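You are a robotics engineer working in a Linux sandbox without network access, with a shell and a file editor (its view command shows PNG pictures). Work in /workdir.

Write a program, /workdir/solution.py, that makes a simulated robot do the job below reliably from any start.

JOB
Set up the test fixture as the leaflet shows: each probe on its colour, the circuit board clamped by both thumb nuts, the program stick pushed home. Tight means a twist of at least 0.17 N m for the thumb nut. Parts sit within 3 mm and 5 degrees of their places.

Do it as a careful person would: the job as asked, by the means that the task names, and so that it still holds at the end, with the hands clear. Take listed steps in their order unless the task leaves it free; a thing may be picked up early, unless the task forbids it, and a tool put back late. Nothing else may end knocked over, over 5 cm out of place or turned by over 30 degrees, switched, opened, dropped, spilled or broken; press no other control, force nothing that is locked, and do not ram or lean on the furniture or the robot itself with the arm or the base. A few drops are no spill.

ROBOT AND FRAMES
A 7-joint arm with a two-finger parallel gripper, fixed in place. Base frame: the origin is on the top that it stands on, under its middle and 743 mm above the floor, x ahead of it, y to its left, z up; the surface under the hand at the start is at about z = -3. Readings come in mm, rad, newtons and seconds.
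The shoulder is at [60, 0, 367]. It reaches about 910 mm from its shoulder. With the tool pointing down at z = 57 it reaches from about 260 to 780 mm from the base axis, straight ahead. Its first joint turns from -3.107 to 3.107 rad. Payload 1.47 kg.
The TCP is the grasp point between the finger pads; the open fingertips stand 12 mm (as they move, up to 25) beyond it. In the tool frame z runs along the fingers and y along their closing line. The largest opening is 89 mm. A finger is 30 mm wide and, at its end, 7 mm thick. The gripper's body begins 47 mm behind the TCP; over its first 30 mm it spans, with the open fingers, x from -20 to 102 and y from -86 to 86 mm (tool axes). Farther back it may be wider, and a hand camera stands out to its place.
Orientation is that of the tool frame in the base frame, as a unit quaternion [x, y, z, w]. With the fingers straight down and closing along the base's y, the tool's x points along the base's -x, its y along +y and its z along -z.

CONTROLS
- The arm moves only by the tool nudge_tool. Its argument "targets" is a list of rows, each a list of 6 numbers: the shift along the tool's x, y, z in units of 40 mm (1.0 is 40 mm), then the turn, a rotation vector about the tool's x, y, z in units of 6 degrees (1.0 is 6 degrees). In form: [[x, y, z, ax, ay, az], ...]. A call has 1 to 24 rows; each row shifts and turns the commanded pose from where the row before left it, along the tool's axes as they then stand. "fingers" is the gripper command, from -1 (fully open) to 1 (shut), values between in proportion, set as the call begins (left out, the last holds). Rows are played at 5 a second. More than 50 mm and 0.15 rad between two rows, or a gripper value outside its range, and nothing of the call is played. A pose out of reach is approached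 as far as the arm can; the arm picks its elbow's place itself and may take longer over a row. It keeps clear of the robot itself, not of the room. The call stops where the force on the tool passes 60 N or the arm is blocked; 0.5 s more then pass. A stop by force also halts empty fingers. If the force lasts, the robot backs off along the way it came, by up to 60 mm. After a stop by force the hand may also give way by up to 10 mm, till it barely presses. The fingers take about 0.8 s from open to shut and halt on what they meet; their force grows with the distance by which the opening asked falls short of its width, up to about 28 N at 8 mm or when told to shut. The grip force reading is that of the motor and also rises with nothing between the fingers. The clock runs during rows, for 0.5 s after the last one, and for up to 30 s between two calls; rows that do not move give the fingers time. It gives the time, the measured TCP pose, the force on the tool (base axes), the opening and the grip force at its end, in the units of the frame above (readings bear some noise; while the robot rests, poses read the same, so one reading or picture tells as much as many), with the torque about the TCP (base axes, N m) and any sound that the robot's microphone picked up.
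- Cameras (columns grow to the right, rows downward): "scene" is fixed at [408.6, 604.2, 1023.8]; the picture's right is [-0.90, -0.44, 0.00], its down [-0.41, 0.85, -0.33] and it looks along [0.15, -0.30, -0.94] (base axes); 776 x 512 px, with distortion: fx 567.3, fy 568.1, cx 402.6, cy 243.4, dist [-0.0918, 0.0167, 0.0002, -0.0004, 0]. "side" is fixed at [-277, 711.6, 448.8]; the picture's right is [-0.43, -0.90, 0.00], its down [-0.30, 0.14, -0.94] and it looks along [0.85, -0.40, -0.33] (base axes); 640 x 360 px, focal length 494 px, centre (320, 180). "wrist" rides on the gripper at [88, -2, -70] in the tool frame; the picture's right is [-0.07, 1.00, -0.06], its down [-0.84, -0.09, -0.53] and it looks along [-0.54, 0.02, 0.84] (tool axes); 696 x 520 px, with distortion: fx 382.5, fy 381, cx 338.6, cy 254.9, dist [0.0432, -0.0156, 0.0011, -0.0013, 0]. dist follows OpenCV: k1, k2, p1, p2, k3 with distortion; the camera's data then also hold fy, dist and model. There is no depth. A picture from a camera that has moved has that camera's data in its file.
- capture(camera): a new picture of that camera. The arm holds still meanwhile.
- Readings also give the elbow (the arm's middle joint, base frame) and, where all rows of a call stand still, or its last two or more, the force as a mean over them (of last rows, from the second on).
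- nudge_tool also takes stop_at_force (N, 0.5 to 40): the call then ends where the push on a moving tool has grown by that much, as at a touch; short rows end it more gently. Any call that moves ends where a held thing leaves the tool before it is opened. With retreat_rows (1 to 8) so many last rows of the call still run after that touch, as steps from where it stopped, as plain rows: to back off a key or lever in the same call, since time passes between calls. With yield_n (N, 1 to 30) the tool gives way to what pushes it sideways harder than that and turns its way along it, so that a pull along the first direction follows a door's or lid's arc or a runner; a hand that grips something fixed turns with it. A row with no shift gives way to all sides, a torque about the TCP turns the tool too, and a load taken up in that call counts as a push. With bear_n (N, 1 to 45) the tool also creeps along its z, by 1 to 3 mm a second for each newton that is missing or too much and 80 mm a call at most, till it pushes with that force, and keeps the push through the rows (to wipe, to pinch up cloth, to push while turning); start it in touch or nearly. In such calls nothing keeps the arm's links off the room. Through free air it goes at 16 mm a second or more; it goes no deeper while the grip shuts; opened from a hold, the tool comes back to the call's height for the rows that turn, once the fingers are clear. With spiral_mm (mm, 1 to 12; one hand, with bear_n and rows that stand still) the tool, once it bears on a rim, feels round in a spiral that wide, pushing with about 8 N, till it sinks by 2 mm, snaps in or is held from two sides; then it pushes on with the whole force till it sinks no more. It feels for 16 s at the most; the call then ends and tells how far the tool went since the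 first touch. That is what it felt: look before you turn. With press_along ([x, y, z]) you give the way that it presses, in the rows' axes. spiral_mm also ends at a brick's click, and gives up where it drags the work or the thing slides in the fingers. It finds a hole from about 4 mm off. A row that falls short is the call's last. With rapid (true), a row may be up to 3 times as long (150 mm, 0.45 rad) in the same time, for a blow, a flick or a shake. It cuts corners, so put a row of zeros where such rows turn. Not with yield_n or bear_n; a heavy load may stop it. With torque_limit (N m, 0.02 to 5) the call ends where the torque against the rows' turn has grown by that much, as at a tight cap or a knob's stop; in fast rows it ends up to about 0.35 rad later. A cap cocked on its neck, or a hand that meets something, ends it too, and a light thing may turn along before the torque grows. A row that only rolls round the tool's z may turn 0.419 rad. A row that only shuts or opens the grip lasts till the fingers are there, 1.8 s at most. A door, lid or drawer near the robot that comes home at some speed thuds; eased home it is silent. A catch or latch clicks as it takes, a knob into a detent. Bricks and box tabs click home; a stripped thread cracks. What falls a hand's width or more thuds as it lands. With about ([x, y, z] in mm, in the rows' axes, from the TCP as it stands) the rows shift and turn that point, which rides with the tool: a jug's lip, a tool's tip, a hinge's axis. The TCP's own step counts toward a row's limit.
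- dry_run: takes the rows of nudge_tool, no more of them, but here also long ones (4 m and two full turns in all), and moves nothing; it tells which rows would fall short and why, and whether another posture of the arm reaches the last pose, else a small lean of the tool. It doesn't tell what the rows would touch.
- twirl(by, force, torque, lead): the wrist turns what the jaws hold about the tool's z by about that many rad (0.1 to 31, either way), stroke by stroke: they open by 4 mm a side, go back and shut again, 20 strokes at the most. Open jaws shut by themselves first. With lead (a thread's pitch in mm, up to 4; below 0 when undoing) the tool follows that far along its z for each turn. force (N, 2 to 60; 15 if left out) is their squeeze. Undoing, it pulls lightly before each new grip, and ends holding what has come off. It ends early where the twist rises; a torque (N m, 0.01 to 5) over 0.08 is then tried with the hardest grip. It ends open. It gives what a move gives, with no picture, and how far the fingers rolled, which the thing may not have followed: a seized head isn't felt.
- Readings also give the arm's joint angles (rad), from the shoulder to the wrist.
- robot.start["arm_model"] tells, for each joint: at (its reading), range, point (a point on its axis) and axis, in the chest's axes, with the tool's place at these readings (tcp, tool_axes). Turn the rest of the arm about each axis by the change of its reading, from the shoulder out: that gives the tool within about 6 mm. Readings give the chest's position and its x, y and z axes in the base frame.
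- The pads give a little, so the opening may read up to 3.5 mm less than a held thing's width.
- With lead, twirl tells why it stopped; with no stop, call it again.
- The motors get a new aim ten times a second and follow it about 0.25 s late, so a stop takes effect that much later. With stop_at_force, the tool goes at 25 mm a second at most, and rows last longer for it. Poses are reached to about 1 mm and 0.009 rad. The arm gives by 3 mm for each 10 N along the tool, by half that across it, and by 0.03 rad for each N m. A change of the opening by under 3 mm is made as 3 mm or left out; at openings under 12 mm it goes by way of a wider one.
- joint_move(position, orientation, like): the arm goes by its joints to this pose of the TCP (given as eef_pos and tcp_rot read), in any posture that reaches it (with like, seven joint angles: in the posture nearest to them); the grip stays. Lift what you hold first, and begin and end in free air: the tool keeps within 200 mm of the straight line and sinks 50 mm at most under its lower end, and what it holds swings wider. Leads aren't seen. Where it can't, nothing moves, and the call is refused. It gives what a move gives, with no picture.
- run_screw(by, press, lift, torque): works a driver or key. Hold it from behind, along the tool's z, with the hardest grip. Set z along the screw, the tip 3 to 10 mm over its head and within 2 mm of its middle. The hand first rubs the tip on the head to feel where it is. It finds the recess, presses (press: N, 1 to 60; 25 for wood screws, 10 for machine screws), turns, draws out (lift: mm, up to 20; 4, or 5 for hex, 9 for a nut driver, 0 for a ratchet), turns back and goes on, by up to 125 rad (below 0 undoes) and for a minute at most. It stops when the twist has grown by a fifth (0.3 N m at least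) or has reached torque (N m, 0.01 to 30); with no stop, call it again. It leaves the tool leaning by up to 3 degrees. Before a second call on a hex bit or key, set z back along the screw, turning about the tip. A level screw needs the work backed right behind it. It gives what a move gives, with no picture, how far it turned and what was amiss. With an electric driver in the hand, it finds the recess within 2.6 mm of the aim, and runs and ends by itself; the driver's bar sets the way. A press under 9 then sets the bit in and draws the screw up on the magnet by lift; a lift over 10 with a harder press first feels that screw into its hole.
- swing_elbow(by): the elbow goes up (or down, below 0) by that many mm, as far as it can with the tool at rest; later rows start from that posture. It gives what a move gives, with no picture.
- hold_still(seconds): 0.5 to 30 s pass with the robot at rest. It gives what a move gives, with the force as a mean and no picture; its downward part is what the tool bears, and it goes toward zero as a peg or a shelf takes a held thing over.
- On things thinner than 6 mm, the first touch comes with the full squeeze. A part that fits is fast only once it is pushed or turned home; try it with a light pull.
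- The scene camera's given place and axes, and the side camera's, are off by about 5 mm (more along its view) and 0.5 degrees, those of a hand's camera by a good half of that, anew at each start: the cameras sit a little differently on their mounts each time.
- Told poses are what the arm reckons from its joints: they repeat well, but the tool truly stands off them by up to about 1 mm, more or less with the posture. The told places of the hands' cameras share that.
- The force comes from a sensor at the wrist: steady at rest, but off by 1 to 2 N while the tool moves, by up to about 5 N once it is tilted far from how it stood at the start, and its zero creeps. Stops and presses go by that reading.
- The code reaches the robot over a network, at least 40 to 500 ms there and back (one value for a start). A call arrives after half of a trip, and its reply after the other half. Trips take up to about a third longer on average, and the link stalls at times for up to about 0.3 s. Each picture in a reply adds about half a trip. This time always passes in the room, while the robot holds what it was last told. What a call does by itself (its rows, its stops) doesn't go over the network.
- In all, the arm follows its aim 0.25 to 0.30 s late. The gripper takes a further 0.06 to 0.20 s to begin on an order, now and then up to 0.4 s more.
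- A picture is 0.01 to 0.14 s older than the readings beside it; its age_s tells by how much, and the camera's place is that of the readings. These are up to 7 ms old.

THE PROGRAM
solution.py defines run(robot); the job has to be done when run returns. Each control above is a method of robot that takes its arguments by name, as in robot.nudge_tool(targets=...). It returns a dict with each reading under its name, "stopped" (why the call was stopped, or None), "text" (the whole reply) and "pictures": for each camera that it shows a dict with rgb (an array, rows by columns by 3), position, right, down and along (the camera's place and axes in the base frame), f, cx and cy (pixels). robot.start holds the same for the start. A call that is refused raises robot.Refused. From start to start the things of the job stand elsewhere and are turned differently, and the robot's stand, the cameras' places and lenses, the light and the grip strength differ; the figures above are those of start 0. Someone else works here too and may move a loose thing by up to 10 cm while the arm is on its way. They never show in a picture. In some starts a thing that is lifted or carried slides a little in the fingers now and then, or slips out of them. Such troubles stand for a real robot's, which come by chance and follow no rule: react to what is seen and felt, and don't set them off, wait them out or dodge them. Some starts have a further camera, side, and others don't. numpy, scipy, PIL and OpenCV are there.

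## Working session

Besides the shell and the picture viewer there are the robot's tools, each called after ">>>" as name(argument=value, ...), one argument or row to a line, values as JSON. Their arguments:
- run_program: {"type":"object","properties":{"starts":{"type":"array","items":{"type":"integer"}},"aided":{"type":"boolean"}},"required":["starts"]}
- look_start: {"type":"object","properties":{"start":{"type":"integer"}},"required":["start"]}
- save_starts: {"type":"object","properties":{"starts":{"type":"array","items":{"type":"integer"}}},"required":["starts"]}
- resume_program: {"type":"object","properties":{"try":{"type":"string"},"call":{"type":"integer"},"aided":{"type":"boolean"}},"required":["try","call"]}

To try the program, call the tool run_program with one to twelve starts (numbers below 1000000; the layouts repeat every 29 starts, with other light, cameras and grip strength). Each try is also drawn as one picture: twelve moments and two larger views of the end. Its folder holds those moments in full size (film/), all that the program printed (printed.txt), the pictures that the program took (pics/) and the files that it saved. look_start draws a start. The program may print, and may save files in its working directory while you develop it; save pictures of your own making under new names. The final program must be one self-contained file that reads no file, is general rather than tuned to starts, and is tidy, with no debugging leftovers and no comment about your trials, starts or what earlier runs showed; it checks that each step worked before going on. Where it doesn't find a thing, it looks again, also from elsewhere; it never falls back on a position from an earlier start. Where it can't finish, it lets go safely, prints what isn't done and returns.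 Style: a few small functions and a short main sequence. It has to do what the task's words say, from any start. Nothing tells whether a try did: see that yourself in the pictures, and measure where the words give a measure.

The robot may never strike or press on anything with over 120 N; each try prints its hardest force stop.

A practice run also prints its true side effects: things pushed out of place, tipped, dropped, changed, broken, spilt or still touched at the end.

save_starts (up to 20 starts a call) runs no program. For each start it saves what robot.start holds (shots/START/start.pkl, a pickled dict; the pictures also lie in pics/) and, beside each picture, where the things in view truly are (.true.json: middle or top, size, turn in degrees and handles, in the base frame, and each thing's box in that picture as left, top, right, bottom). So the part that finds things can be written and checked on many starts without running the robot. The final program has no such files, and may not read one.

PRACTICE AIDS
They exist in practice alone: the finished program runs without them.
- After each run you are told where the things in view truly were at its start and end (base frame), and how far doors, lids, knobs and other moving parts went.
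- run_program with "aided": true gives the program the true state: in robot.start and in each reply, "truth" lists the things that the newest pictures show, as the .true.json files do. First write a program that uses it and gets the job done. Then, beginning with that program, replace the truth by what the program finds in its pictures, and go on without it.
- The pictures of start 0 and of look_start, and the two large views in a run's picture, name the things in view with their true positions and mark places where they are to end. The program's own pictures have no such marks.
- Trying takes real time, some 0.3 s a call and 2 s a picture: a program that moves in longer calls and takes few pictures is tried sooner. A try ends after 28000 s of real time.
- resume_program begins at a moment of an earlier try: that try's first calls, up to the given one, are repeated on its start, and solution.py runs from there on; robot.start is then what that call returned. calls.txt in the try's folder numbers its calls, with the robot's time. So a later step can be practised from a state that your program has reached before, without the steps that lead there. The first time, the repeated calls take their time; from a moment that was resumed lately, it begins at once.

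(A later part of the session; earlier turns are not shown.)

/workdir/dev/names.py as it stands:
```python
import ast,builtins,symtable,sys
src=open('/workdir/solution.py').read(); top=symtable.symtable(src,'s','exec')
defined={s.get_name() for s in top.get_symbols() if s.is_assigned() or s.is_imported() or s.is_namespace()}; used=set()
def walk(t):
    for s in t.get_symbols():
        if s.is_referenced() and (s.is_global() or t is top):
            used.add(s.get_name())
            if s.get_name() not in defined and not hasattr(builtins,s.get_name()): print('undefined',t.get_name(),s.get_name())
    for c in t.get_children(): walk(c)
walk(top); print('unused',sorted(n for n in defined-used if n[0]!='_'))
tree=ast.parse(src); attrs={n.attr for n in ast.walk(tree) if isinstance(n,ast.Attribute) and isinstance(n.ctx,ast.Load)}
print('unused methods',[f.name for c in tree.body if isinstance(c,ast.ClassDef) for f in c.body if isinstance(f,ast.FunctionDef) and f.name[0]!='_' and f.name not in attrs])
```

View /workdir/tmp/a.png

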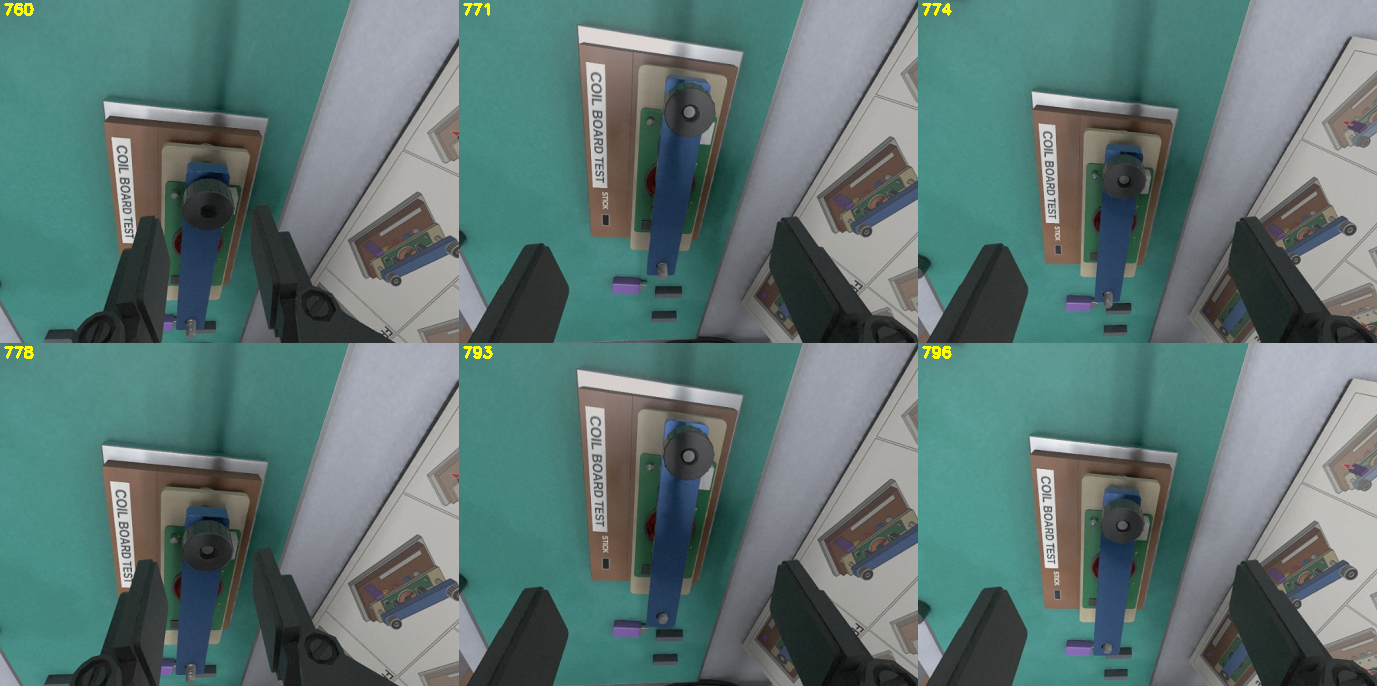

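```bash
cd /workdir && ls src && cat src/65_steps.py
```

```text
10_geom.py
20_parts.py
30_vision.py
40_arm.py
45_plan.py
50_bench.py
55_find.py
58_choose.py
60_work.py
65_steps.py
# ---------------------------------------------------------------- nuts and stick

def start_thread(arm, bench, goal):
    """Sets the held nut on its stud, gives it a first turn and pulls lightly; returns its pose."""
    turn, lift = 150, THREAD_START - NUT_SEAT
    wound = pose(heading=turn / 2 - polar(goal @ inv(arm.held))[3])
    start = inv(bench.fixture) @ shifted(goal, lift * UP) @ wound
    bring(arm, bench, bench.fixture @ start)
    arm.press(arm.height - 4, 5)
    arm.go(arm.aim @ pose(heading=turn))
    arm.relax()
    height = arm.height  # dev
    arm.rise(3.5, 1)
    note("pull", arm.height - height, arm.force)
    if arm.force[2] > -2.5:
        raise Setback("the thumb nut has not caught its thread")
    arm.relax()
    bench.fixture = shifted(bench.fixture, (arm.tool @ arm.held - bench.fixture @ start)[:3, 3] * [1, 1, 0])
    return shifted(bench.fixture @ start, -PITCH * turn / 360 * UP)


def turn_nut(arm, bench, seat, gap, angle):
    """Turns the nut that stands `gap` over its seat by up to `angle` rad; returns as Arm.twirl does."""
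    nut, terrain = shifted(bench.fixture @ seat, gap * UP), bench.terrain()
    tool = hand(nut[:3, 3] + grips(NUT)[0].tool[2, 3] * UP, azimuth(nut[:3, 3]))
    set_jaws(arm, terrain, NUT.width + 16)
    travel(arm, terrain, shifted(tool, 25 * UP))
    views = [arm.look()]
    seen, _ = search(NUT.shape, views, nut, [4, 4, 0, 0, 0, 0], rounds=5)
    seen, score = fit(NUT.shape, views, seen, [1, 1, 0, 0, 0, 0])
    note("nut", (seen - nut)[:3, 3], score)
    if score < 0.25:
        raise Lost("the thumb nut is not on its stud")
    tool = shifted(tool, (seen - nut)[:3, 3])
    approach(arm, shifted(tool, 15 * UP))
    approach(arm, tool)
    outcome = arm.twirl(angle)
    arm.rise(25, 8)
    with suppress(Blocked):
        travel(arm, terrain, shifted(tool, 25 * UP))
    return outcome


def run_down(arm, bench, seat, nut):
    """Screws a nut down to the bridge but no further, since one nut alone would tip it."""
    for _ in range(6):
        if (gap := (nut.place - bench.fixture @ seat)[2, 3]) > 0.35:
            rolled, _ = turn_nut(arm, bench, seat, gap, (gap - 0.2) / PITCH * 2 * np.pi)
            nut.place = shifted(nut.place, -PITCH * rolled / (2 * np.pi) * UP)


def tighten(arm, bench, _):
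    """Tightens the nuts in turn, until one is tight and the other then gives no more."""
    other_tight = False
    for stud in STUDS[::-1] * 4:
        rolled, tight = turn_nut(arm, bench, pose([*stud, NUT_SEAT]), 0, 6)
        if tight and other_tight and rolled < 0.3:
            return True
        other_tight = tight
    raise Setback("the thumb nuts did not come tight")


def push_home(arm, bench, seat):
    """Presses on the stick's end with the shut fingertips, until it snaps in."""
    spot = (bench.fixture @ seat)[:3, 3] + (STICK.shape.body.high + fingertip(0)) * UP
    terrain = bench.terrain()
    tools = np.array([hand(spot + 13 * UP, heading) for heading in range(0, 360, 15)])
    tool = tools[terrain.cost(tools, hand_points(0)).argmin()]
    set_jaws(arm, terrain, 0)
    travel(arm, terrain, tool)
    approach(arm, tool)
    force = 15 if arm.snapped else 45
    arm.tare()
    arm.press(spot[2] - 4, force)
    note("home", arm.tool[:3, 3] - spot, arm.force)
    arm.relax()


# ---------------------------------------------------------------- the steps

def fetch(arm, bench, step):
    """Moves a part to the step's seat, or first moves one to where that becomes possible."""
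    plan = choose(arm, bench, step.kind, bench.fixture @ step.seat)
    note("==", plan.part.kind.name, plan.cost, plan.final, arm.reply["clock"])
    take(arm, bench, plan)
    if not plan.final:
        bench.shunned.append(plan.part.place @ plan.grip)       # so that no part is moved round in circles
        put_aside(arm, bench, plan.goal)
    elif step.kind is NUT:
        bench.loose.append(Part(NUT, start_thread(arm, bench, plan.goal)))
        let_go(arm)
    else:
        bring(arm, bench, plan.goal)
        part = Part(step.kind, arm.tool @ arm.held if step.kind is STICK else bench.fixture @ step.seat)
        bench.loose.append(part)
        let_go(arm)
        inspect(arm, bench, part)


def on_guides(bench, step):
    """The part that is in line with the step's seat and how high it stands over it, or None and infinity."""
    for part in bench.loose:
        for place in inv(bench.fixture @ step.seat) @ part.place @ part.kind.turns if part.kind is step.kind else ():
            error = untwist(place)
            if norm(error[:2]) < 2.5 and norm(error[3:]) < (4 if part.kind in SLABS else 12):
                return part, error[2]
    return None, np.inf


def mount(arm, bench, step):
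    """Takes a step further, from whatever state it is in; True once its part is seated."""
    part, gap = on_guides(bench, step)
    if part and (step.kind is NUT or step.kind is STICK and (gap > 2 or not arm.snapped)):
        if step.kind is NUT:
            run_down(arm, bench, step.seat, part)
        else:
            push_home(arm, bench, step.seat)
        part.place = bench.fixture @ step.seat
        inspect(arm, bench, part)
        part, gap = on_guides(bench, step)
    elif gap > 2:
        fetch(arm, bench, step)
    if gap <= 2:
        bench.loose.remove(part)
        bench.mounted.append(step)
    return gap <= 2


def secure_pegs(arm, bench, _):
    """Puts a peg that hangs on the rack's edge into a hole, before it falls; True once there is none."""
    half = PEG_RACK.shape.body.size[:2] / 2
    hanging = [part for shape, rack in bench.furniture for part in bench.loose
               if shape is PEG_RACK.shape and part.kind in PEGS and lean_of(part.place) < 30
               and 0 < (abs(carry(inv(rack) @ part.place, 3 * UP)[:2]) - half).max() < 5.6]
    for part in hanging:
        slots = free_slots(bench, part.kind)[::-1]      # the holder first, so that the rack is not jogged
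        if len(hanging) == 1:
            slots.sort(key=lambda slot: norm((slot - part.place)[:3, 3]))
        for slot in slots:
            if plan := best_plan(arm, bench, [part], [slot]):
                note("==", "secure", part.kind.name, plan.cost)
                take(arm, bench, plan)
                put_aside(arm, bench, plan.goal)
                return False
    return True


def free_hand(arm, bench):
    """Puts down what the hand holds: in a clear place (True) or, failing that, gently where it is (False)."""
    with suppress(Setback):
        if arm.load:
            put_aside(arm, bench, parking(arm, bench))
        return True
    with suppress(Setback):
        if arm.load:
            arm.rise(-arm.height, 3, stop_at_force=4)
            let_go(arm)
    return False


def look_anew(arm, bench, step):
    """Surveys the bench again, for the fixture and for every part that is not yet mounted."""
    set_jaws(arm, bench.terrain())
    arm.rise(60)
    views = survey(arm, bench) + survey(arm, bench)
    try:
        bench.track(views)
    except Lost:
        found = find_fixture(arm)
        bench.fixture = shifted(found, (bench.fixture - found)[2, 3] * UP)
        bench.track(views)
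    bench.update(views, step)


def persist(arm, bench, attempt, step=None):
    """Repeats an attempt until it is done, freeing the hand and looking anew after setbacks."""
    unsure = 0
    for _ in range(14):
        try:
            if unsure >= 3:
                look_anew(arm, bench, step)
                unsure = 0
            if attempt(arm, bench, step):
                return True
        except Setback as setback:
            print(f"Setback: {setback}")
            note("!!", setback)
            unsure += 1 if free_hand(arm, bench) and not isinstance(setback, Lost) else 3
    return False


def leaflet_order(ring_kinds):
    """The job as a list of a name, an attempt and its step."""
    steps = [Step(kind, pose([*ring, 0])) for kind in (RED, YELLOW, BLUE)
             for ring, ring_kind in zip(RINGS, ring_kinds) if ring_kind is kind]
    steps += [Step(PIN, pose([*hole, 0])) for hole in PIN_HOLES] + [Step(SLEEVE, pose([*stud, 0])) for stud in STUDS]
    steps += [Step(kind, pose(seat * UP)) for kind, seat in zip(SLABS, (PLATE_SEAT, BOARD_SEAT, BRIDGE_SEAT))]
    steps += [Step(NUT, pose([*stud, NUT_SEAT])) for stud in STUDS]
    return ([(f"fit a {step.kind.name}", mount, step) for step in steps]
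            + [("tighten the thumb nuts", tighten, None),
               ("push the program stick home", mount, Step(STICK, pose([*SOCKET, 0], 90)))])


def run(robot):
    arm = Arm(robot)
    for _ in range(3):
        with suppress(Setback):
            bench, ring_kinds = explore(arm)
            break
    else:
        print("Nothing is done: the fixture was not found.")
        return
    persist(arm, bench, secure_pegs)
    todo = leaflet_order(ring_kinds)
    while todo and persist(arm, bench, *todo[0][1:]):
        todo.pop(0)
    set_jaws(arm, bench.terrain())
    arm.rise(150)
    print("Not done: " + ", ".join(name for name, _, _ in todo) if todo else "The fixture is set up.")
```

```bash
cd /workdir && cat src/60_work.py
```

```text
# ---------------------------------------------------------------- taking and putting

def sights(arm, terrain, tool, spot, size, ray=(0, -0.28)):
    """Two pictures with the hand turned as for its work: from off to one side, then from over it."""
    points, views = carried_points(arm), []
    aside = [aimed(arm, tool, spot, distance + 0.4 * size, way)
             for way in (ray, (0.45, 0), (-0.45, 0)) for distance in (135, 160, 190, 230)]
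    for at in sorted(aside, key=lambda at: (np.isinf(strain(at)), terrain.depth(at, points, 8) > -8))[:6]:
        with suppress(Blocked):
            views.append(look_from(arm, terrain, at))
            break
    travel(arm, terrain, shifted(tool, 25 * UP))
    return views + [arm.look()]


def set_jaws(arm, terrain, width=OPEN):
    """Raises the empty hand until its fingers have room to move, and sets their opening."""
    clear = terrain.above(arm.aim, hand_points(*np.linspace(arm.width, width, 3).round()))
    if clear[2, 3] > arm.aim[2, 3] + 3:
        arm.go(clear, 6)
    if abs(arm.width - width) > 3:
        arm.open_to(width)


def locate(kind, views, guess, others):
    """A part's exact pose near a guess, upright or flat if in doubt, and how well the pictures bear it out."""
    spin = 0 if kind.symmetry > 2 and abs(guess[2, 2]) > 0.9 else 3
    found = []
    for shift, lean in ((2, 0), (2, 4), (6, 12)):
        place, _ = search(kind.shape, views, guess, [shift, shift, shift / 2, lean, lean, spin * shift / 2],
                          others=others, rounds=4 + lean // 4)
        place, _ = fit(kind.shape, views, place, [2, 2, 1, lean / 2, lean / 2, spin], others=others)
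        found.append((place, likeness(kind, views, place, others) - 0.025 * len(found)))
        if found[-1][1] > 0.45 and lean:
            break
    return max(found, key=lambda pair: pair[1] - 0.006 * min(abs((lean_of(pair[0]) + 45) % 90 - 45), 15))


def recognise(kind, views, guess, others):
    """The pose of a loose part near a guess, even if it lies end for end or propped up, or None."""
    guesses = ways_round(kind, guess)
    for _ in range(2):
        place, score = max((locate(kind, views, way, others) for way in guesses), key=lambda pair: pair[1])
        as_guessed = max(ways_round(kind, place), key=lambda way: way[:, 2] @ guess[:, 2])
        place = right_way_round(kind, views, as_guessed, others)
        note("seen", untwist(inv(guess) @ place), score, likeness(kind, views[-1:], place, others))
        if score > (0.28 if kind in PEGS else 0.38) and not clashes(kind, place, others):
            return place
        propped = [settled(kind, views, at, others, 3) for way in guesses for at in leanings(kind, way)]
        guesses = [max(propped, key=lambda at: likeness(kind, views, at, others))]
    return None


def look_closer(arm, bench, plan):
    """Brings a part's pose up to date from close by, with the hand turned to take it."""
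    part, kind = plan.part, plan.part.kind
    centre, others, terrain = carry(part.place, kind.shape.body.centre), bench.bodies(part), bench.terrain()
    set_jaws(arm, terrain, plan.width + 30)
    views = sights(arm, terrain, part.place @ plan.grip, centre, max(kind.shape.body.size))
    place = recognise(kind, views, part.place, others)
    if place is None:
        bench.doubts.append((kind, centre))
        raise Lost(f"the {kind.name} is not where it was seen")
    if len(views[-1].outline(kind.shape, place, others)[0]) > 30 and likeness(kind, views[-1:], place, others) < 0.12:
        raise Lost(f"the {kind.name} has been moved")
    change, part.place = untwist(inv(part.place) @ place), place
    if norm(change[:3]) > 4 or norm(change[3:]) > 12:
        raise Setback(f"the {kind.name} lies otherwise than planned for")


def take(arm, bench, plan):
    """Grips a part and lifts it clear, unless something heavy comes along."""
    look_closer(arm, bench, plan)
    part, tool = plan.part, plan.part.place @ plan.grip
    bench.shunned.append(tool)
    arm.open_to(plan.opening)
    arm.tare()
    approach(arm, tool)
    if abs(part.place[2, 2]) < 0.7 and not arm.press(arm.height - 3.5, 1.5):      # as deep a grip as the floor allows
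        arm.go(shifted(arm.tool, 0.8 * UP))
    note("deeper", (arm.tool - tool)[:3, 3])
    arm.open_to(0)
    note("grip", arm.width, arm.force)
    held = twist(untwist(inv(arm.tool) @ tool) * [1, 0, 1, 0, 1, 0]) @ inv(plan.grip)
    gripped = -3.5 < arm.width - plan.width < 2
    if not gripped or arm.rise(16, 4, stop_at_force=20) or -arm.force[2] > (5.5 if part.kind in SLABS else 2.5):
        note("lift", arm.width, arm.force, arm.reply["stopped"])
        if arm.width > plan.width - 3.5:
            arm.go(tool, 2, stop_at_force=8)
        arm.open_to(plan.opening)
        raise Setback(f"the {part.kind.name} did not come up freely")
    note("weight", arm.force[2])
    bench.shunned.pop()
    bench.loose.remove(part)
    arm.load, arm.held, arm.grip, bench.vacated = part.kind, held, arm.width, part.place


def check_hold(arm, view):
    """Finds how the held part sits now: its weight may have drawn it down or round in the fingers."""
    shape, expected, views = arm.load.shape, view.tool @ arm.held, [view.bare()]
    level = pose(heading=heading_of(view.tool))
    place, score = fit(shape, views, expected, [0.2, 0.2, 0.2, 0.2, 0.4, 0.2], level)
    slid, _ = search(shape, views, expected, [0, 0.2, 4, 0.2, 6, 0.2], level, rounds=6)
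    slid, slid_score = fit(shape, views, slid, [0.2, 0.2, 1, 0.2, 3, 0.2], level)
    note("hold", (inv(view.tool) @ (place - expected))[:3, 3], untwist(inv(expected) @ place)[3:], score,
         (inv(view.tool) @ (slid - expected))[:3, 3], untwist(inv(expected) @ slid)[3:], slid_score)
    unlikely = 0.06 + 0.002 * (slid - expected)[2, 3] ** 2
    arm.held = inv(view.tool) @ (slid if slid_score > max(score + unlikely, 0.25) else place)


def lower(arm, tool, short=0.0):
    """Lowers the held part over its guides, to `short` over a pose, feeling for them if it is held up."""
    kind, floor = arm.load, tool[2, 3] + short
    approach(arm, shifted(tool, (max(kind.entry, short) + 2) * UP))
    arm.tare()
    for _ in range(4):
        free = arm.press(floor - 6, 16) if kind is STICK else arm.press(max(arm.height - 7, floor), 8)
        note("press", (arm.tool - tool)[:3, 3], arm.force)
        if free and arm.height > floor + 0.5:
            arm.rise(floor - arm.height - 1.5 * (not short), 1.8, stop_at_force=8)
            note("down", (arm.tool - tool)[:3, 3], arm.force)
        arm.relax()
        if arm.height < floor + (8 if kind is STICK else 1.8):
            return
        if not free:
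            arm.feel_round()
            note("spiral", (arm.tool - tool)[:3, 3])
    if arm.height > floor + min(kind.entry / 2, 6):
        raise Setback(f"the {kind.name} did not go in")


def let_go(arm):
    arm.load = None
    arm.open_to(arm.grip + GAPS[-1][0])


def put_aside(arm, bench, goal):
    """Sets the held part down on the mat or in a slot."""
    kind = arm.load
    travel(arm, bench.terrain(), goal @ inv(arm.held))
    check_hold(arm, arm.look())
    tool = goal @ inv(arm.held)
    if kind in PEGS + (STICK,) and lean_of(goal) < 10:
        lower(arm, tool)
    else:
        arm.go(shifted(tool, -1.5 * UP), 1.5, stop_at_force=4)
    let_go(arm)
    bench.loose.append(Part(kind, goal))
    if kind is BRIDGE:      # the fingers may be under its bar
        arm.go(shifted(arm.aim @ pose(-22 * UP), UP), 4, stop_at_force=6)


def bring(arm, bench, goal):
    """Carries the held part over its place on the fixture and lowers it there."""
    kind, seat = arm.load, inv(bench.fixture) @ goal
    tool = goal @ inv(arm.held)
    beside = (0.5 * np.sign(tool[:3, 1] @ bench.fixture[:3, 1]), -0.1) if kind in SLABS else (0, -0.2)
    views = sights(arm, bench.terrain(), tool, carry(bench.fixture, [0, -15, 0]), 130, beside)
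    check_hold(arm, views[-1])
    bench.track(views)
    tool = bench.fixture @ seat @ inv(arm.held)
    (cost,), (short,) = placings(tool[None], bench.terrain(), arm.grip, kind.drop)
    note("place", cost, short)
    if np.isinf(cost):
        raise Setback(f"the {kind.name} has shifted too far in the fingers")
    lower(arm, tool, short)


def inspect(arm, bench, part):
    """Draws the hand back from a part on the fixture and sees where the part now is."""
    terrain, tool, expected = bench.terrain(), arm.tool, part.place
    set_jaws(arm, terrain)
    views = sights(arm, terrain, tool, expected[:3, 3], max(part.kind.shape.body.size))
    part.place, score = locate(part.kind, views, expected, bench.bodies(part))
    note("inspect", untwist(inv(expected) @ part.place), score)
    if score < 0.25:
        raise Lost(f"the {part.kind.name} is not in its place")
    if norm((part.place - expected)[:2, 3]) > 1:
        bench.track(views)
```

```bash
cd /workdir && cat src/40_arm.py && cat src/20_parts.py
```

```text
# ---------------------------------------------------------------- the arm

SHOULDER = np.array([60.0, 0.0, 367.0])
OPEN = 88.8
FOLDED = 3.1        # rad of the elbow, just short of its stop
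ROW_UNITS = np.array([40, 40, 40, 6, 6, 6])


class Setback(Exception):
    """A step did not work out and has to be taken again."""


class Lost(Setback):
    """A thing is not where it was thought to be."""


class Blocked(Setback):
    """The arm cannot get to a pose."""


def azimuth(points):
    """The heading in which points lie from the shoulder."""
    return np.degrees(np.arctan2(points[..., 1], points[..., 0] - SHOULDER[0]))


def hand(position, heading, tilt=0.0):
    """A pose of the tool: fingers down, its camera toward `heading`, fingertips leaning that way."""
    return pose(position, heading, tilt, 180)


def polar(tool):
    """Radius, azimuth, height, heading relative to the azimuth, tilt and roll of a tool pose."""
    at = tool[:3, 3]
    heading, pitch, roll = Rotation.from_matrix(tool[:3, :3] * [1, -1, -1]).as_euler("ZYX", degrees=True)
    return np.array([norm((at - SHOULDER)[:2]), azimuth(at), at[2], wrap(heading - azimuth(at)), -pitch, roll])


def stations(start, end):
    """A few poses round the arm's base from one to another, which keep the wrist off its stops."""
    first, change = polar(start), polar(end) - polar(start)
    tilt = max(abs(first[4]), abs(first[4] + change[4]))
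    count = 1 + int(max(norm(change[[0, 2]]) / 200, abs(change[3]) / max(120 - 2 * tilt, 35), abs(change[4]) / 30))
    return [pose(carry(pose([SHOULDER[0], 0, z], around), [radius, 0, 0]), around + heading, tilt, 180 + roll)
            for radius, around, z, heading, tilt, roll in np.linspace(first, first + change, count + 1)[1:]]


def line(start, end, step):
    """Poses along the straight way from one to another, at most `step` apart."""
    change = untwist(inv(start) @ end)
    count = 1 + int(max(norm(change[:3]) / step, norm(change[3:]) / 7))
    return list(start @ twist(np.outer(np.arange(1, count + 1) / count, change)))


def strain(tools):
    """A rough cost that rises toward the limits of the arm's reach and joints, infinite beyond."""
    along = tools[..., :3, 2]
    flange = tools[..., :3, 3] - 247 * along
    outward = unit((flange - SHOULDER) * [1, 1, 0])
    wrist = flange - 76 * unit(outward - (outward * along).sum(-1, keepdims=True) * along)
    span, radius = norm(wrist - SHOULDER, axis=-1), norm((flange - SHOULDER)[..., :2], axis=-1)
    turned = np.abs(wrap(heading_of(tools) - azimuth(flange)))
    cost = (np.maximum(span - 615, 0) / 15) ** 2 + (np.maximum(215 - radius, 0) / 30) ** 2
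    cost = cost + (np.maximum(turned - 135, 0) / 20) ** 2 + turned / 400
    cost = cost + 4 * np.cross(outward, along)[..., 2] ** 2 + 20 * tools[..., 2, 1] ** 2
    cost = cost + (np.maximum(125 - lean_of(tools), 0) / 12) ** 2
    return np.where((span > 655) | (radius < 140), np.inf, cost)


class Chain:
    """The arm's kinematics, with joint angles in radians."""

    def __init__(self, start):
        model = start["arm_model"]
        self.at, self.axes, self.points = (np.array(model[key]) for key in ("at", "axis", "point"))
        untwisted = np.array([9, 9, 1.1, 9, 1.7, 9, 9])
        self.limits = np.clip((np.array(model["range"]) + [0.03, -0.03]).T, -untwisted, untwisted)
        self.chest, self.home = pose(start["chest position"]), pose(model["tcp"])
        self.chest[:3, :3], self.home[:3, :3] = np.transpose(start["chest axes"]), np.transpose(model["tool_axes"])

    def forward(self, joints):
        """The tool's pose and the joints' places, for one posture or a stack of them."""
        turns = (np.asarray(joints) - self.at)[..., None] * self.axes
        moves = np.tile(np.eye(4), turns.shape[:-1] + (1, 1))
        moves[..., :3, :3] = Rotation.from_rotvec(turns.reshape(-1, 3)).as_matrix().reshape(turns.shape + (3,))
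        moves[..., :3, 3] = self.points - (moves[..., :3, :3] @ self.points[..., None])[..., 0]
        total, places = self.chest, []
        for index, point in enumerate(self.points):
            total = total @ moves[..., index, :, :]
            places.append(carry(total, point))
        return total @ self.home, np.stack(places, -2)

    def solve(self, target):
        """The posture for a pose with the elbow up and the forearm untwisted, or None."""
        around = azimuth(target[:3, 3])
        local = pose(heading=-around) @ target
        liked = np.array([np.radians(around), 0.4, 0, 2.2, 0, 0.3 - 1.3 * local[0, 2], -np.radians(heading_of(local))])
        weights = np.array([0.02, 0.02, 1.5, 0.02, 0.7, 0.02, 0.02])

        def misfit(joints):
            error = inv(target) @ self.forward(joints)[0]
            turn = Rotation.from_matrix(error[..., :3, :3]).as_rotvec()
            return np.concatenate([error[..., :3, 3], 300 * turn, weights * (joints - liked)], -1)

        for bend in (0, -0.9, 0.9):
            first = np.clip(liked + bend * np.eye(7)[5], *(self.limits + [[0.01], [-0.01]]))
            found = least_squares(misfit, first, lambda at: (misfit(at + 1e-5 * np.eye(7)) - misfit(at)).T / 1e-5,
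                                  bounds=self.limits, max_nfev=80, ftol=1e-4)
            if norm(found.fun[:6]) < 0.5:
                return found.x
        return None


class Arm:
    """Moves the tool to poses in the base frame and takes its pictures."""

    def __init__(self, robot):
        self.robot, self.chain = robot, Chain(robot.start)
        self.load, self.held, self.grip = None, None, 0.0       # the held part's kind, pose and width
        self.zero, self.snapped = np.zeros(3), False
        self.read(robot.start)
        self.aim = self.tool
        self.correction, self.white = np.eye(4), np.ones(3)
        self.mounts = [inv(self.tool) @ View(robot.start["pictures"]["wrist"]).told]
        self.mount = self.mounts[0]

    def read(self, reply):
        """Takes in a reply's readings and notices if the held part is gone."""
        self.reply = reply
        self.tool = twist(np.r_[reply["eef_pos"], Rotation.from_quat(reply["tcp_rot"]).as_rotvec(degrees=True)])
        self.joints, self.width = np.array(reply["joint angles"]), reply["width"]
        self.force = np.array(reply.get("mean force", reply["wrist_force"])) - self.zero
        self.snapped |= "snap" in str(reply.get("heard"))
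        if reply.get("heard"): note("heard", reply["heard"])
        if reply.get("stopped") and not any(s in reply["stopped"] for s in ("as much as was asked", "sank", "left the tool", "twist at")): note("STOP", reply["clock"], reply["stopped"][:120], polar(self.tool), self.joints)
        if self.load and self.width < self.grip - 2.5:
            name, self.load, self.aim = self.load.name, None, self.tool
            note("SLIP", reply["stopped"], self.tool[:3, 3])
            self.open_to(self.grip + 7)
            raise Lost(f"the {name} slipped out of the fingers")
        return reply["stopped"]

    def call(self, control, **arguments):
        """Runs one of the robot's controls and takes in its readings; returns why it stopped, if it did."""
        try:
            return self.read(getattr(self.robot, control)(**arguments))
        except self.robot.Refused as refusal:
            note("refused", control, str(refusal)[:150], polar(self.tool))
            return f"refused: {refusal}"

    def tare(self):
        """Starts feeling and listening afresh."""
        self.zero, self.force, self.snapped = self.zero + self.force, np.zeros(3), False

    @property
    def height(self):
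        return self.tool[2, 3]

    @property
    def camera(self):
        """The wrist camera's true pose in the tool's frame."""
        return self.mount @ self.correction

    def look(self):
        """A picture at rest, from higher up if the arm sways here, as it may near a singular posture."""
        for _ in range(3):
            self.call("hold_still", seconds=0.5)
            picture = self.robot.capture(camera="wrist")["pictures"]["wrist"]
            view = View(picture, self.correction, self.mount, self.width, self.white)
            if norm((view.tool - self.tool)[:3, 3]) < 1.2:
                break
            note("SWAY", (view.tool - self.tool)[:3, 3], self.joints)
            self.rise(40)
        if self.load:
            view.load = [(self.load.shape, view.tool @ self.held)]
        if len(self.mounts) < 20:
            self.mounts.append(inv(self.tool) @ view.told)
            self.mount = self.mount @ twist(np.median([untwist(inv(self.mount) @ m) for m in self.mounts], 0))
        return view

    def rows(self, path):
        return [(untwist(inv(a) @ b) / ROW_UNITS).round(6).tolist() for a, b in zip([self.aim] + path, path)]

    def follow(self, path, **options):
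        """Plays a path and keeps track of the commanded pose; returns why it stopped, if it did."""
        for first in range(0, len(path), 24):
            piece = path[first:first + 24]
            stopped = self.call("nudge_tool", targets=self.rows(piece), **options)
            error = untwist(inv(piece[-1]) @ self.tool)
            if stopped or "bear_n" in options or norm(error) > 3.5:
                self.aim = self.tool
                return stopped or "fell short"
            self.aim = piece[-1] @ twist(0.25 * error)
        return None

    def go(self, target, step=30.0, **options):
        return self.follow(line(self.aim, target, step), **options)

    def rise(self, height, step=20.0, **options):
        return self.go(shifted(self.aim, height * UP), step, **options)

    def open_to(self, width):
        command = float(np.clip(1 - 2 * width / OPEN, -1, 1))
        self.call("nudge_tool", targets=[[0.0] * 6], fingers=command)

    def press(self, floor, limit):
        """Pushes straight down in steps to a height (True) or else to a force, which is less after a snap."""
        start = self.tool
        for _ in range(40):
            if self.height < floor + 0.5 or self.force[2] > (min(limit, 12) if self.snapped else limit):
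                break
            sideways = 0.2 * self.force[:2] + 0.5 * (start - self.tool)[:2, 3]
            self.go(shifted(self.aim, [*sideways, -1.3 - limit / 40]))
        return self.height < floor + 0.5

    def relax(self):
        """Gives way until next to no force is left."""
        for _ in range(8):
            if norm(self.force) > 3:
                self.go(shifted(self.aim, self.force * [0.1, 0.1, 0.3]))
        self.aim = self.tool

    def feel_round(self):
        """Feels in a small spiral for the hole under the held part."""
        self.follow([self.aim] * 4, bear_n=8, spiral_mm=2.5, press_along=(-self.aim[2, :3]).tolist())
        self.relax()

    def twirl(self, angle):
        """Screws on the nut between the jaws by up to `angle` rad; returns how far, and whether it is tight."""
        stopped = self.call("twirl", by=min(angle, 31), lead=PITCH, torque=NUT_TORQUE, force=18) or ""
        self.aim = self.tool
        note("twirl", self.reply.get("fingers rolled"), stopped[:40])
        if "nothing" in stopped or "refused" in stopped:
            raise Lost("the thumb nut could not be turned")
        return self.reply["fingers rolled"], "rose to the torque" in stopped

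    def joint_move(self, target, joints):
        stopped = self.call("joint_move", position=target[:3, 3].tolist(), like=joints.tolist(),
                            orientation=Rotation.from_matrix(target[:3, :3]).as_quat().tolist())
        if stopped or abs(self.joints - joints).max() > 0.4: note("swung", stopped, self.joints, joints)
        self.aim = target if norm(untwist(inv(target) @ self.tool)) < 2.5 and not stopped else self.tool
        return stopped

    def swing(self, target, joints):
        """Goes by the joints to a pose in free air, in legs where the wrist bends far; True if it was stopped."""
        legs = np.linspace(self.joints, joints, 2 + int(abs(joints - self.joints)[4:6].max() / 0.7))[1:-1]
        stops = [(self.chain.forward(at)[0], at) for at in legs] + [(target, joints)]
        return any(self.joint_move(*stop) for stop in stops)


# ---------------------------------------------------------------- the kit

MAT, TABLE = -24.0, -36.0           # heights in the fixture's frame
RACK = MAT + 14
STUDS, STUD_TOP = [(-68, 0), (68, 0)], 57.0
RINGS = [(x, y) for y in (15, -15) for x in (-28, 0, 28)]
PIN_HOLES = [(-48, -19), (46, 9)]
SOCKET = (62, -53)
RACK_HOLES = [(x, y) for y in (25, -25) for x in (-69, -23, 23, 69)]
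PLATE_SEAT, BOARD_SEAT, BRIDGE_SEAT, NUT_SEAT = 14.0, 19.0, 20.6, 46.6
THREAD_START, PITCH = 54.0, 1.25
NUT_TORQUE = 0.26                   # N m, with a margin over the 0.17 that is asked for

FIXTURE = Shape(
    [Solid(rectangle(170, 106, 0, -13.7), -16, 0), Solid(rectangle(190, 116, 0, -13.7), MAT, -16)]
    + [Solid(circle(4, *stud), 0, STUD_TOP) for stud in STUDS],
    [(outline, 0, 1) for outline in [circle(8.85, *ring) for ring in RINGS]
     + [rectangle(100, 12, -25, -56.7), rectangle(14.6, 7.1, *SOCKET)]])


# The solids that the jaws may close on, the heights down to which the fingers may reach there (best first),
# the turn from the part's frame to one with the jaws along y, and the cost of holding it so.
Handle = namedtuple("Handle", "solids lows turn cost", defaults=(pose(), 0))
CROSSWISE, ENDWISE, OVER = pose(heading=90), pose(roll=90), pose(roll=180)


@dataclass(eq=False)
class Kind:
    """A kind of part. Its frame has z up as it sits in the fixture."""
    name: str
    shape: Shape
    colour: tuple           # hue, its tolerance, least and greatest saturation
    symmetry: int           # how many equal turns about z leave it the same
    entry: float = 0        # height over its seat at which it meets its guides
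    drop: float = 0         # height over its seat from which it may be let go
    handles: tuple = ()
    reversible: bool = False

    @property
    def width(self):
        return self.shape.body.size[1]

    @cached_property
    def turns(self):
        flips = [pose()] + [pose(2 * self.shape.body.centre, roll=180)] * self.reversible
        return np.array([flip @ pose(heading=360 * k / self.symmetry) for flip in flips for k in range(self.symmetry)])


def peg(name, colour, collar, radius, top, *more_handles):
    """A kind of part with a collar, a shank below it and a tip of the given radius above it."""
    solids = [Solid(circle(collar), 0, 11.5), Solid(circle(2.75), -11.7, 0), Solid(circle(radius), 11.5, top)]
    handles = (Handle([0], (2, 4, -3, -6)), Handle([1, 2], (-4,), ENDWISE, 14), *more_handles)
    return Kind(name, Shape(solids), colour, 36, 12, 8, handles)


GREY, MAT_GREEN = (0, 180, 0, 0.2), (165, 28, 0.25, 1)
RED = peg("red probe", (358, 24, 0.3, 1), 5.75, 1.4, 17.7)
YELLOW = peg("yellow probe", (50, 24, 0.3, 1), 5.75, 1.4, 17.7)
BLUE = peg("blue probe", (218, 24, 0.3, 1), 5.75, 1.4, 17.7)
PIN = peg("locating pin", GREY, 5.55, 2.35, 26, Handle([2], (13,), cost=9))
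PEGS = (RED, YELLOW, BLUE, PIN)
SLEEVE = Kind("spacer sleeve", Shape([Solid(circle(8.75), 0, 13.7)], holes([circle(4.4)], 0, 13.7)),
              GREY, 36, STUD_TOP, 35, (Handle([0], (2.5, 6, -8, -16)), Handle([0], (-6, 4), ENDWISE, 10)), True)
PLATE = Kind("carrier plate",
             Shape([Solid(rectangle(162, 56), 0, 5)],
                   holes([circle(4.55, *at) for at in STUDS] + [circle(3.05, *at) for at in PIN_HOLES]
                         + [circle(2.85, *at) for at in RINGS], 0, 5)),
             (50, 180, 0, 0.5), 1, STUD_TOP - PLATE_SEAT, 0, (Handle([0], (-7, -3, 0.7)),))
BOARD = Kind("circuit board",
             Shape([Solid(rectangle(112, 52), 0, 1.6), Solid(rectangle(16, 20, -46.5, 12.6), 1.6, 12.6)],
                   holes([circle(2.95, *at) for at in PIN_HOLES], 0, 1.6)
                   + [(circle(20.5), 2.2, 1), (circle(18.2), 3.5, 1), (circle(8.6), 3.5, 1),
                      (rectangle(10, 10, 46.5, -14.5), 2.8, 1)]),
             (125, 40, 0.1, 1), 1, 8, 5,
             (Handle([0], (-2.8,)), Handle([1], (3.5,), cost=9), Handle([1], (3.5,), CROSSWISE, 9)))
BRIDGE = Kind("clamp bridge",
              Shape([Solid(rectangle(162, 24), 16, 26)] + [Solid(rectangle(10, 22, x), 0, 16) for x in (-29, 29)],
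                    holes([circle(4.55, *at) for at in STUDS], 16, 26)),
              (215, 25, 0.25, 1), 2, STUD_TOP - BRIDGE_SEAT - 16, 2,
              (Handle([0], (7, 12, 17)), Handle([1], (-13, -11, -9, -7), OVER @ CROSSWISE, 10)))
NUT = Kind("thumb nut",
           Shape([Solid(circle(12.6), 2.3, 14.7), Solid(circle(7.7), 0, 2.3)], holes([circle(4.7)], 0, 14.7)),
           GREY, 36, STUD_TOP - THREAD_START, 0,
           (Handle([0], (3, -3)), Handle([0], (-12, -18), OVER, 1), Handle([0, 1], (-8, 1), ENDWISE, 10)))
STICK = Kind("program stick", Shape([Solid(rectangle(11.4, 19.4), 0, 33), Solid(rectangle(4.4, 11.5), -9.6, 0)]),
             (272, 30, 0.2, 1), 2, 10, 0,
             (Handle([0], (2, 6, 12, 22, -18)), Handle([0], (2, 6, 12, 22, -18), CROSSWISE, 1),
              Handle([0, 1], (-15, -7, -23), ENDWISE, 10)))
SLABS = (PLATE, BOARD, BRIDGE)
PEG_RACK = Kind("rack", Shape([Solid(rectangle(176, 86), 0, RACK - MAT)]), GREY, 2)
HOLDER = Kind("stick holder", Shape([Solid(rectangle(42, 32), 0, 13)], [(rectangle(14, 6.5), 13, 1)]), GREY, 2)

MAT_SLAB = Shape([Solid(rectangle(700, 300), TABLE, MAT)], [(rectangle(691, 291), MAT, 1)])
RESTS = Shape([Solid(rectangle(10, 40, x, 75), MAT, MAT + 12) for x in (-275, -195)]
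              + [Solid(rectangle(10, 36, x, 85), MAT, MAT + 12) for x in (205, 265)])       # in the mat's frame
LEAFLET = Shape([Solid(rectangle(460, 200 - 0.4 * z, 0, 100 + 0.2 * z), 0, z + 10) for z in range(0, 350, 10)])
STAND = Shape([Solid(rectangle(275, 360, 10, 50), 0, 100), Solid(circle(175), 0, 20)])       # the robot's own
```

```bash
cd /workdir && ls; ls dev; ls -d */ | head -30; cat dev/lg.py; cat dev/mk.sh; cat dev/resume.py; cat tmp/cfg.py
```

```text
__pycache__
dev
pics
runs
shots
solution.py
src
start0
tmp
base0.py
callno.py
crop.py
det.py
drop.py
end.py
env.py
exp3.py
exp4.py
exp5.py
exp6.py
exp7.py
exp8.py
final.py
flip.py
hook.py
lay.py
lg.py
ln.py
m2.py
m3.py
m4.py
meas.py
mk.sh
mont.py
names.py
old.py
only.py
osc.py
pdet.sh
pics.py
pl.py
prof.py
raw.py
resume.py
resurvey.py
rings.py
sh.py
st.py
stats.py
sub.py
sv.py
trk.py
__pycache__/
dev/
pics/
runs/
shots/
src/
start0/
tmp/
import sys,re,glob
# brief log: only steps with something unusual
for r in [d for a in sys.argv[1:] for d in sorted(glob.glob(f'/workdir/runs/{a}'))]:
    print('##',r.split('/')[-1]); seen={}
    L=open(f'{r}/log.txt').read().split('\n')
    for i,l in enumerate(L):
        P=l.split(' | '); keep=[]
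        for p in P[1:]:
            v=[float(x) for x in re.findall(r'-?\d+\.?\d*',p)]; w=p.split()[0]; odd=True
            if w in('seen','inspect'): odd=max(map(abs,v[:3]))>2 or max(map(abs,v[3:6]))>8 or v[6]<.40
            elif w=='grip': odd=max(map(abs,v[1:4]))>5
            elif w=='hold': odd=v[13]>v[6]+.06 or v[13]<.3; p='hold %.2f>%.2f'%(v[6],v[13])+str(v[7:13]).replace(',','')
            elif w=='fixture': odd=max(map(abs,v[:4]))>1.5 or v[4]<.45
            elif w=='place': odd='inf' in p or v[0]>8
            elif w in('press','down'): odd=v[5]>9
            elif w=='weight': odd=v[0]<-3.5
            elif w=='nut': odd=max(map(abs,v[:2]))>3 or v[3]<.35
            elif w=='home': odd=max(map(abs,v[:3]))>2
            elif w=='pull': odd=v[3]>-5
            elif w=='refused': odd=False
            elif w=='swung': odd='refused' not in p
            elif w=='deeper': odd=False
            elif w=='twirl': odd=v[0] not in (19.2,14.38); p='tw'+p.split()[1]+('T' if 'twist at the wrist' in p else ' '.join(p.split()[2:]))
            if odd: keep.append(p)
        if keep or '!!' in l or (i+1<len(L) and '!!' in L[i+1]):
            k=re.sub(r'[-\d.]+','',' '.join([P[0]]+keep)); seen[k]=seen.get(k,0)+1
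            if seen[k]<3: print(' | '.join([P[0]]+keep)[:400])
cd /workdir; cat src/[1-6]*.py $@ dev/hook.py > solution.py; python -m py_compile solution.py && python dev/names.py

def run(robot):
    arm,bench=_restore(robot,_pk.load(open(f'/workdir/runs/{_FROM}/states.pkl','rb'))[_STATE])
    todo=leaflet_order([RED,YELLOW,BLUE]*2)[_FIRST:_LAST]
    try:
        while todo and persist(arm,bench,*todo[0][1:]): todo.pop(0)
    except SystemExit: pass
    print([t[0] for t in todo])
_FROM,_STATE,_FIRST,_LAST='037_start21',3,12,13
_SEED,_DROPS,_SPAN,_LOOKS=0,{},(0,1),2
```

```bash
cd /workdir; ls runs | tail -15; ls runs/042_start1046; grep -n twirl runs/042_start1046/calls.txt | cut -c1-260 | head -20; cat runs/042_start1046/printed.txt | head -30
```

```text
041_start1040
041_start1041
041_start1042
041_start1043
042_start1044
042_start1045
042_start1046
042_start1047
042_start1048
042_start1049
042_start1050
042_start1051
042_start1052
042_start1065
043_start1046
calls.txt
film
film.png
pics
printed.txt
solution.py
701:701 918.1 s twirl
712:712 986.4 s twirl
731:731 1036.7 s twirl
783:783 1121.2 s twirl
792:792 1142.5 s twirl
800:800 1161.6 s twirl
809:809 1181.9 s twirl
821:821 1204.1 s twirl
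835:835 1228.3 s twirl
851:851 1256.4 s twirl
862:862 1278.9 s twirl
871:871 1299.3 s twirl
883:883 1322.2 s twirl
894:894 1343.7 s twirl
904:904 1364.2 s twirl
923:923 1393.4 s twirl
932:932 1413.1 s twirl
940:940 1432.1 s twirl
950:950 1452.5 s twirl
961:961 1474.5 s twirl
Setback: the red probe slipped out of the fingers
Not done: fit a thumb nut, tighten the thumb nuts, push the program stick home
```

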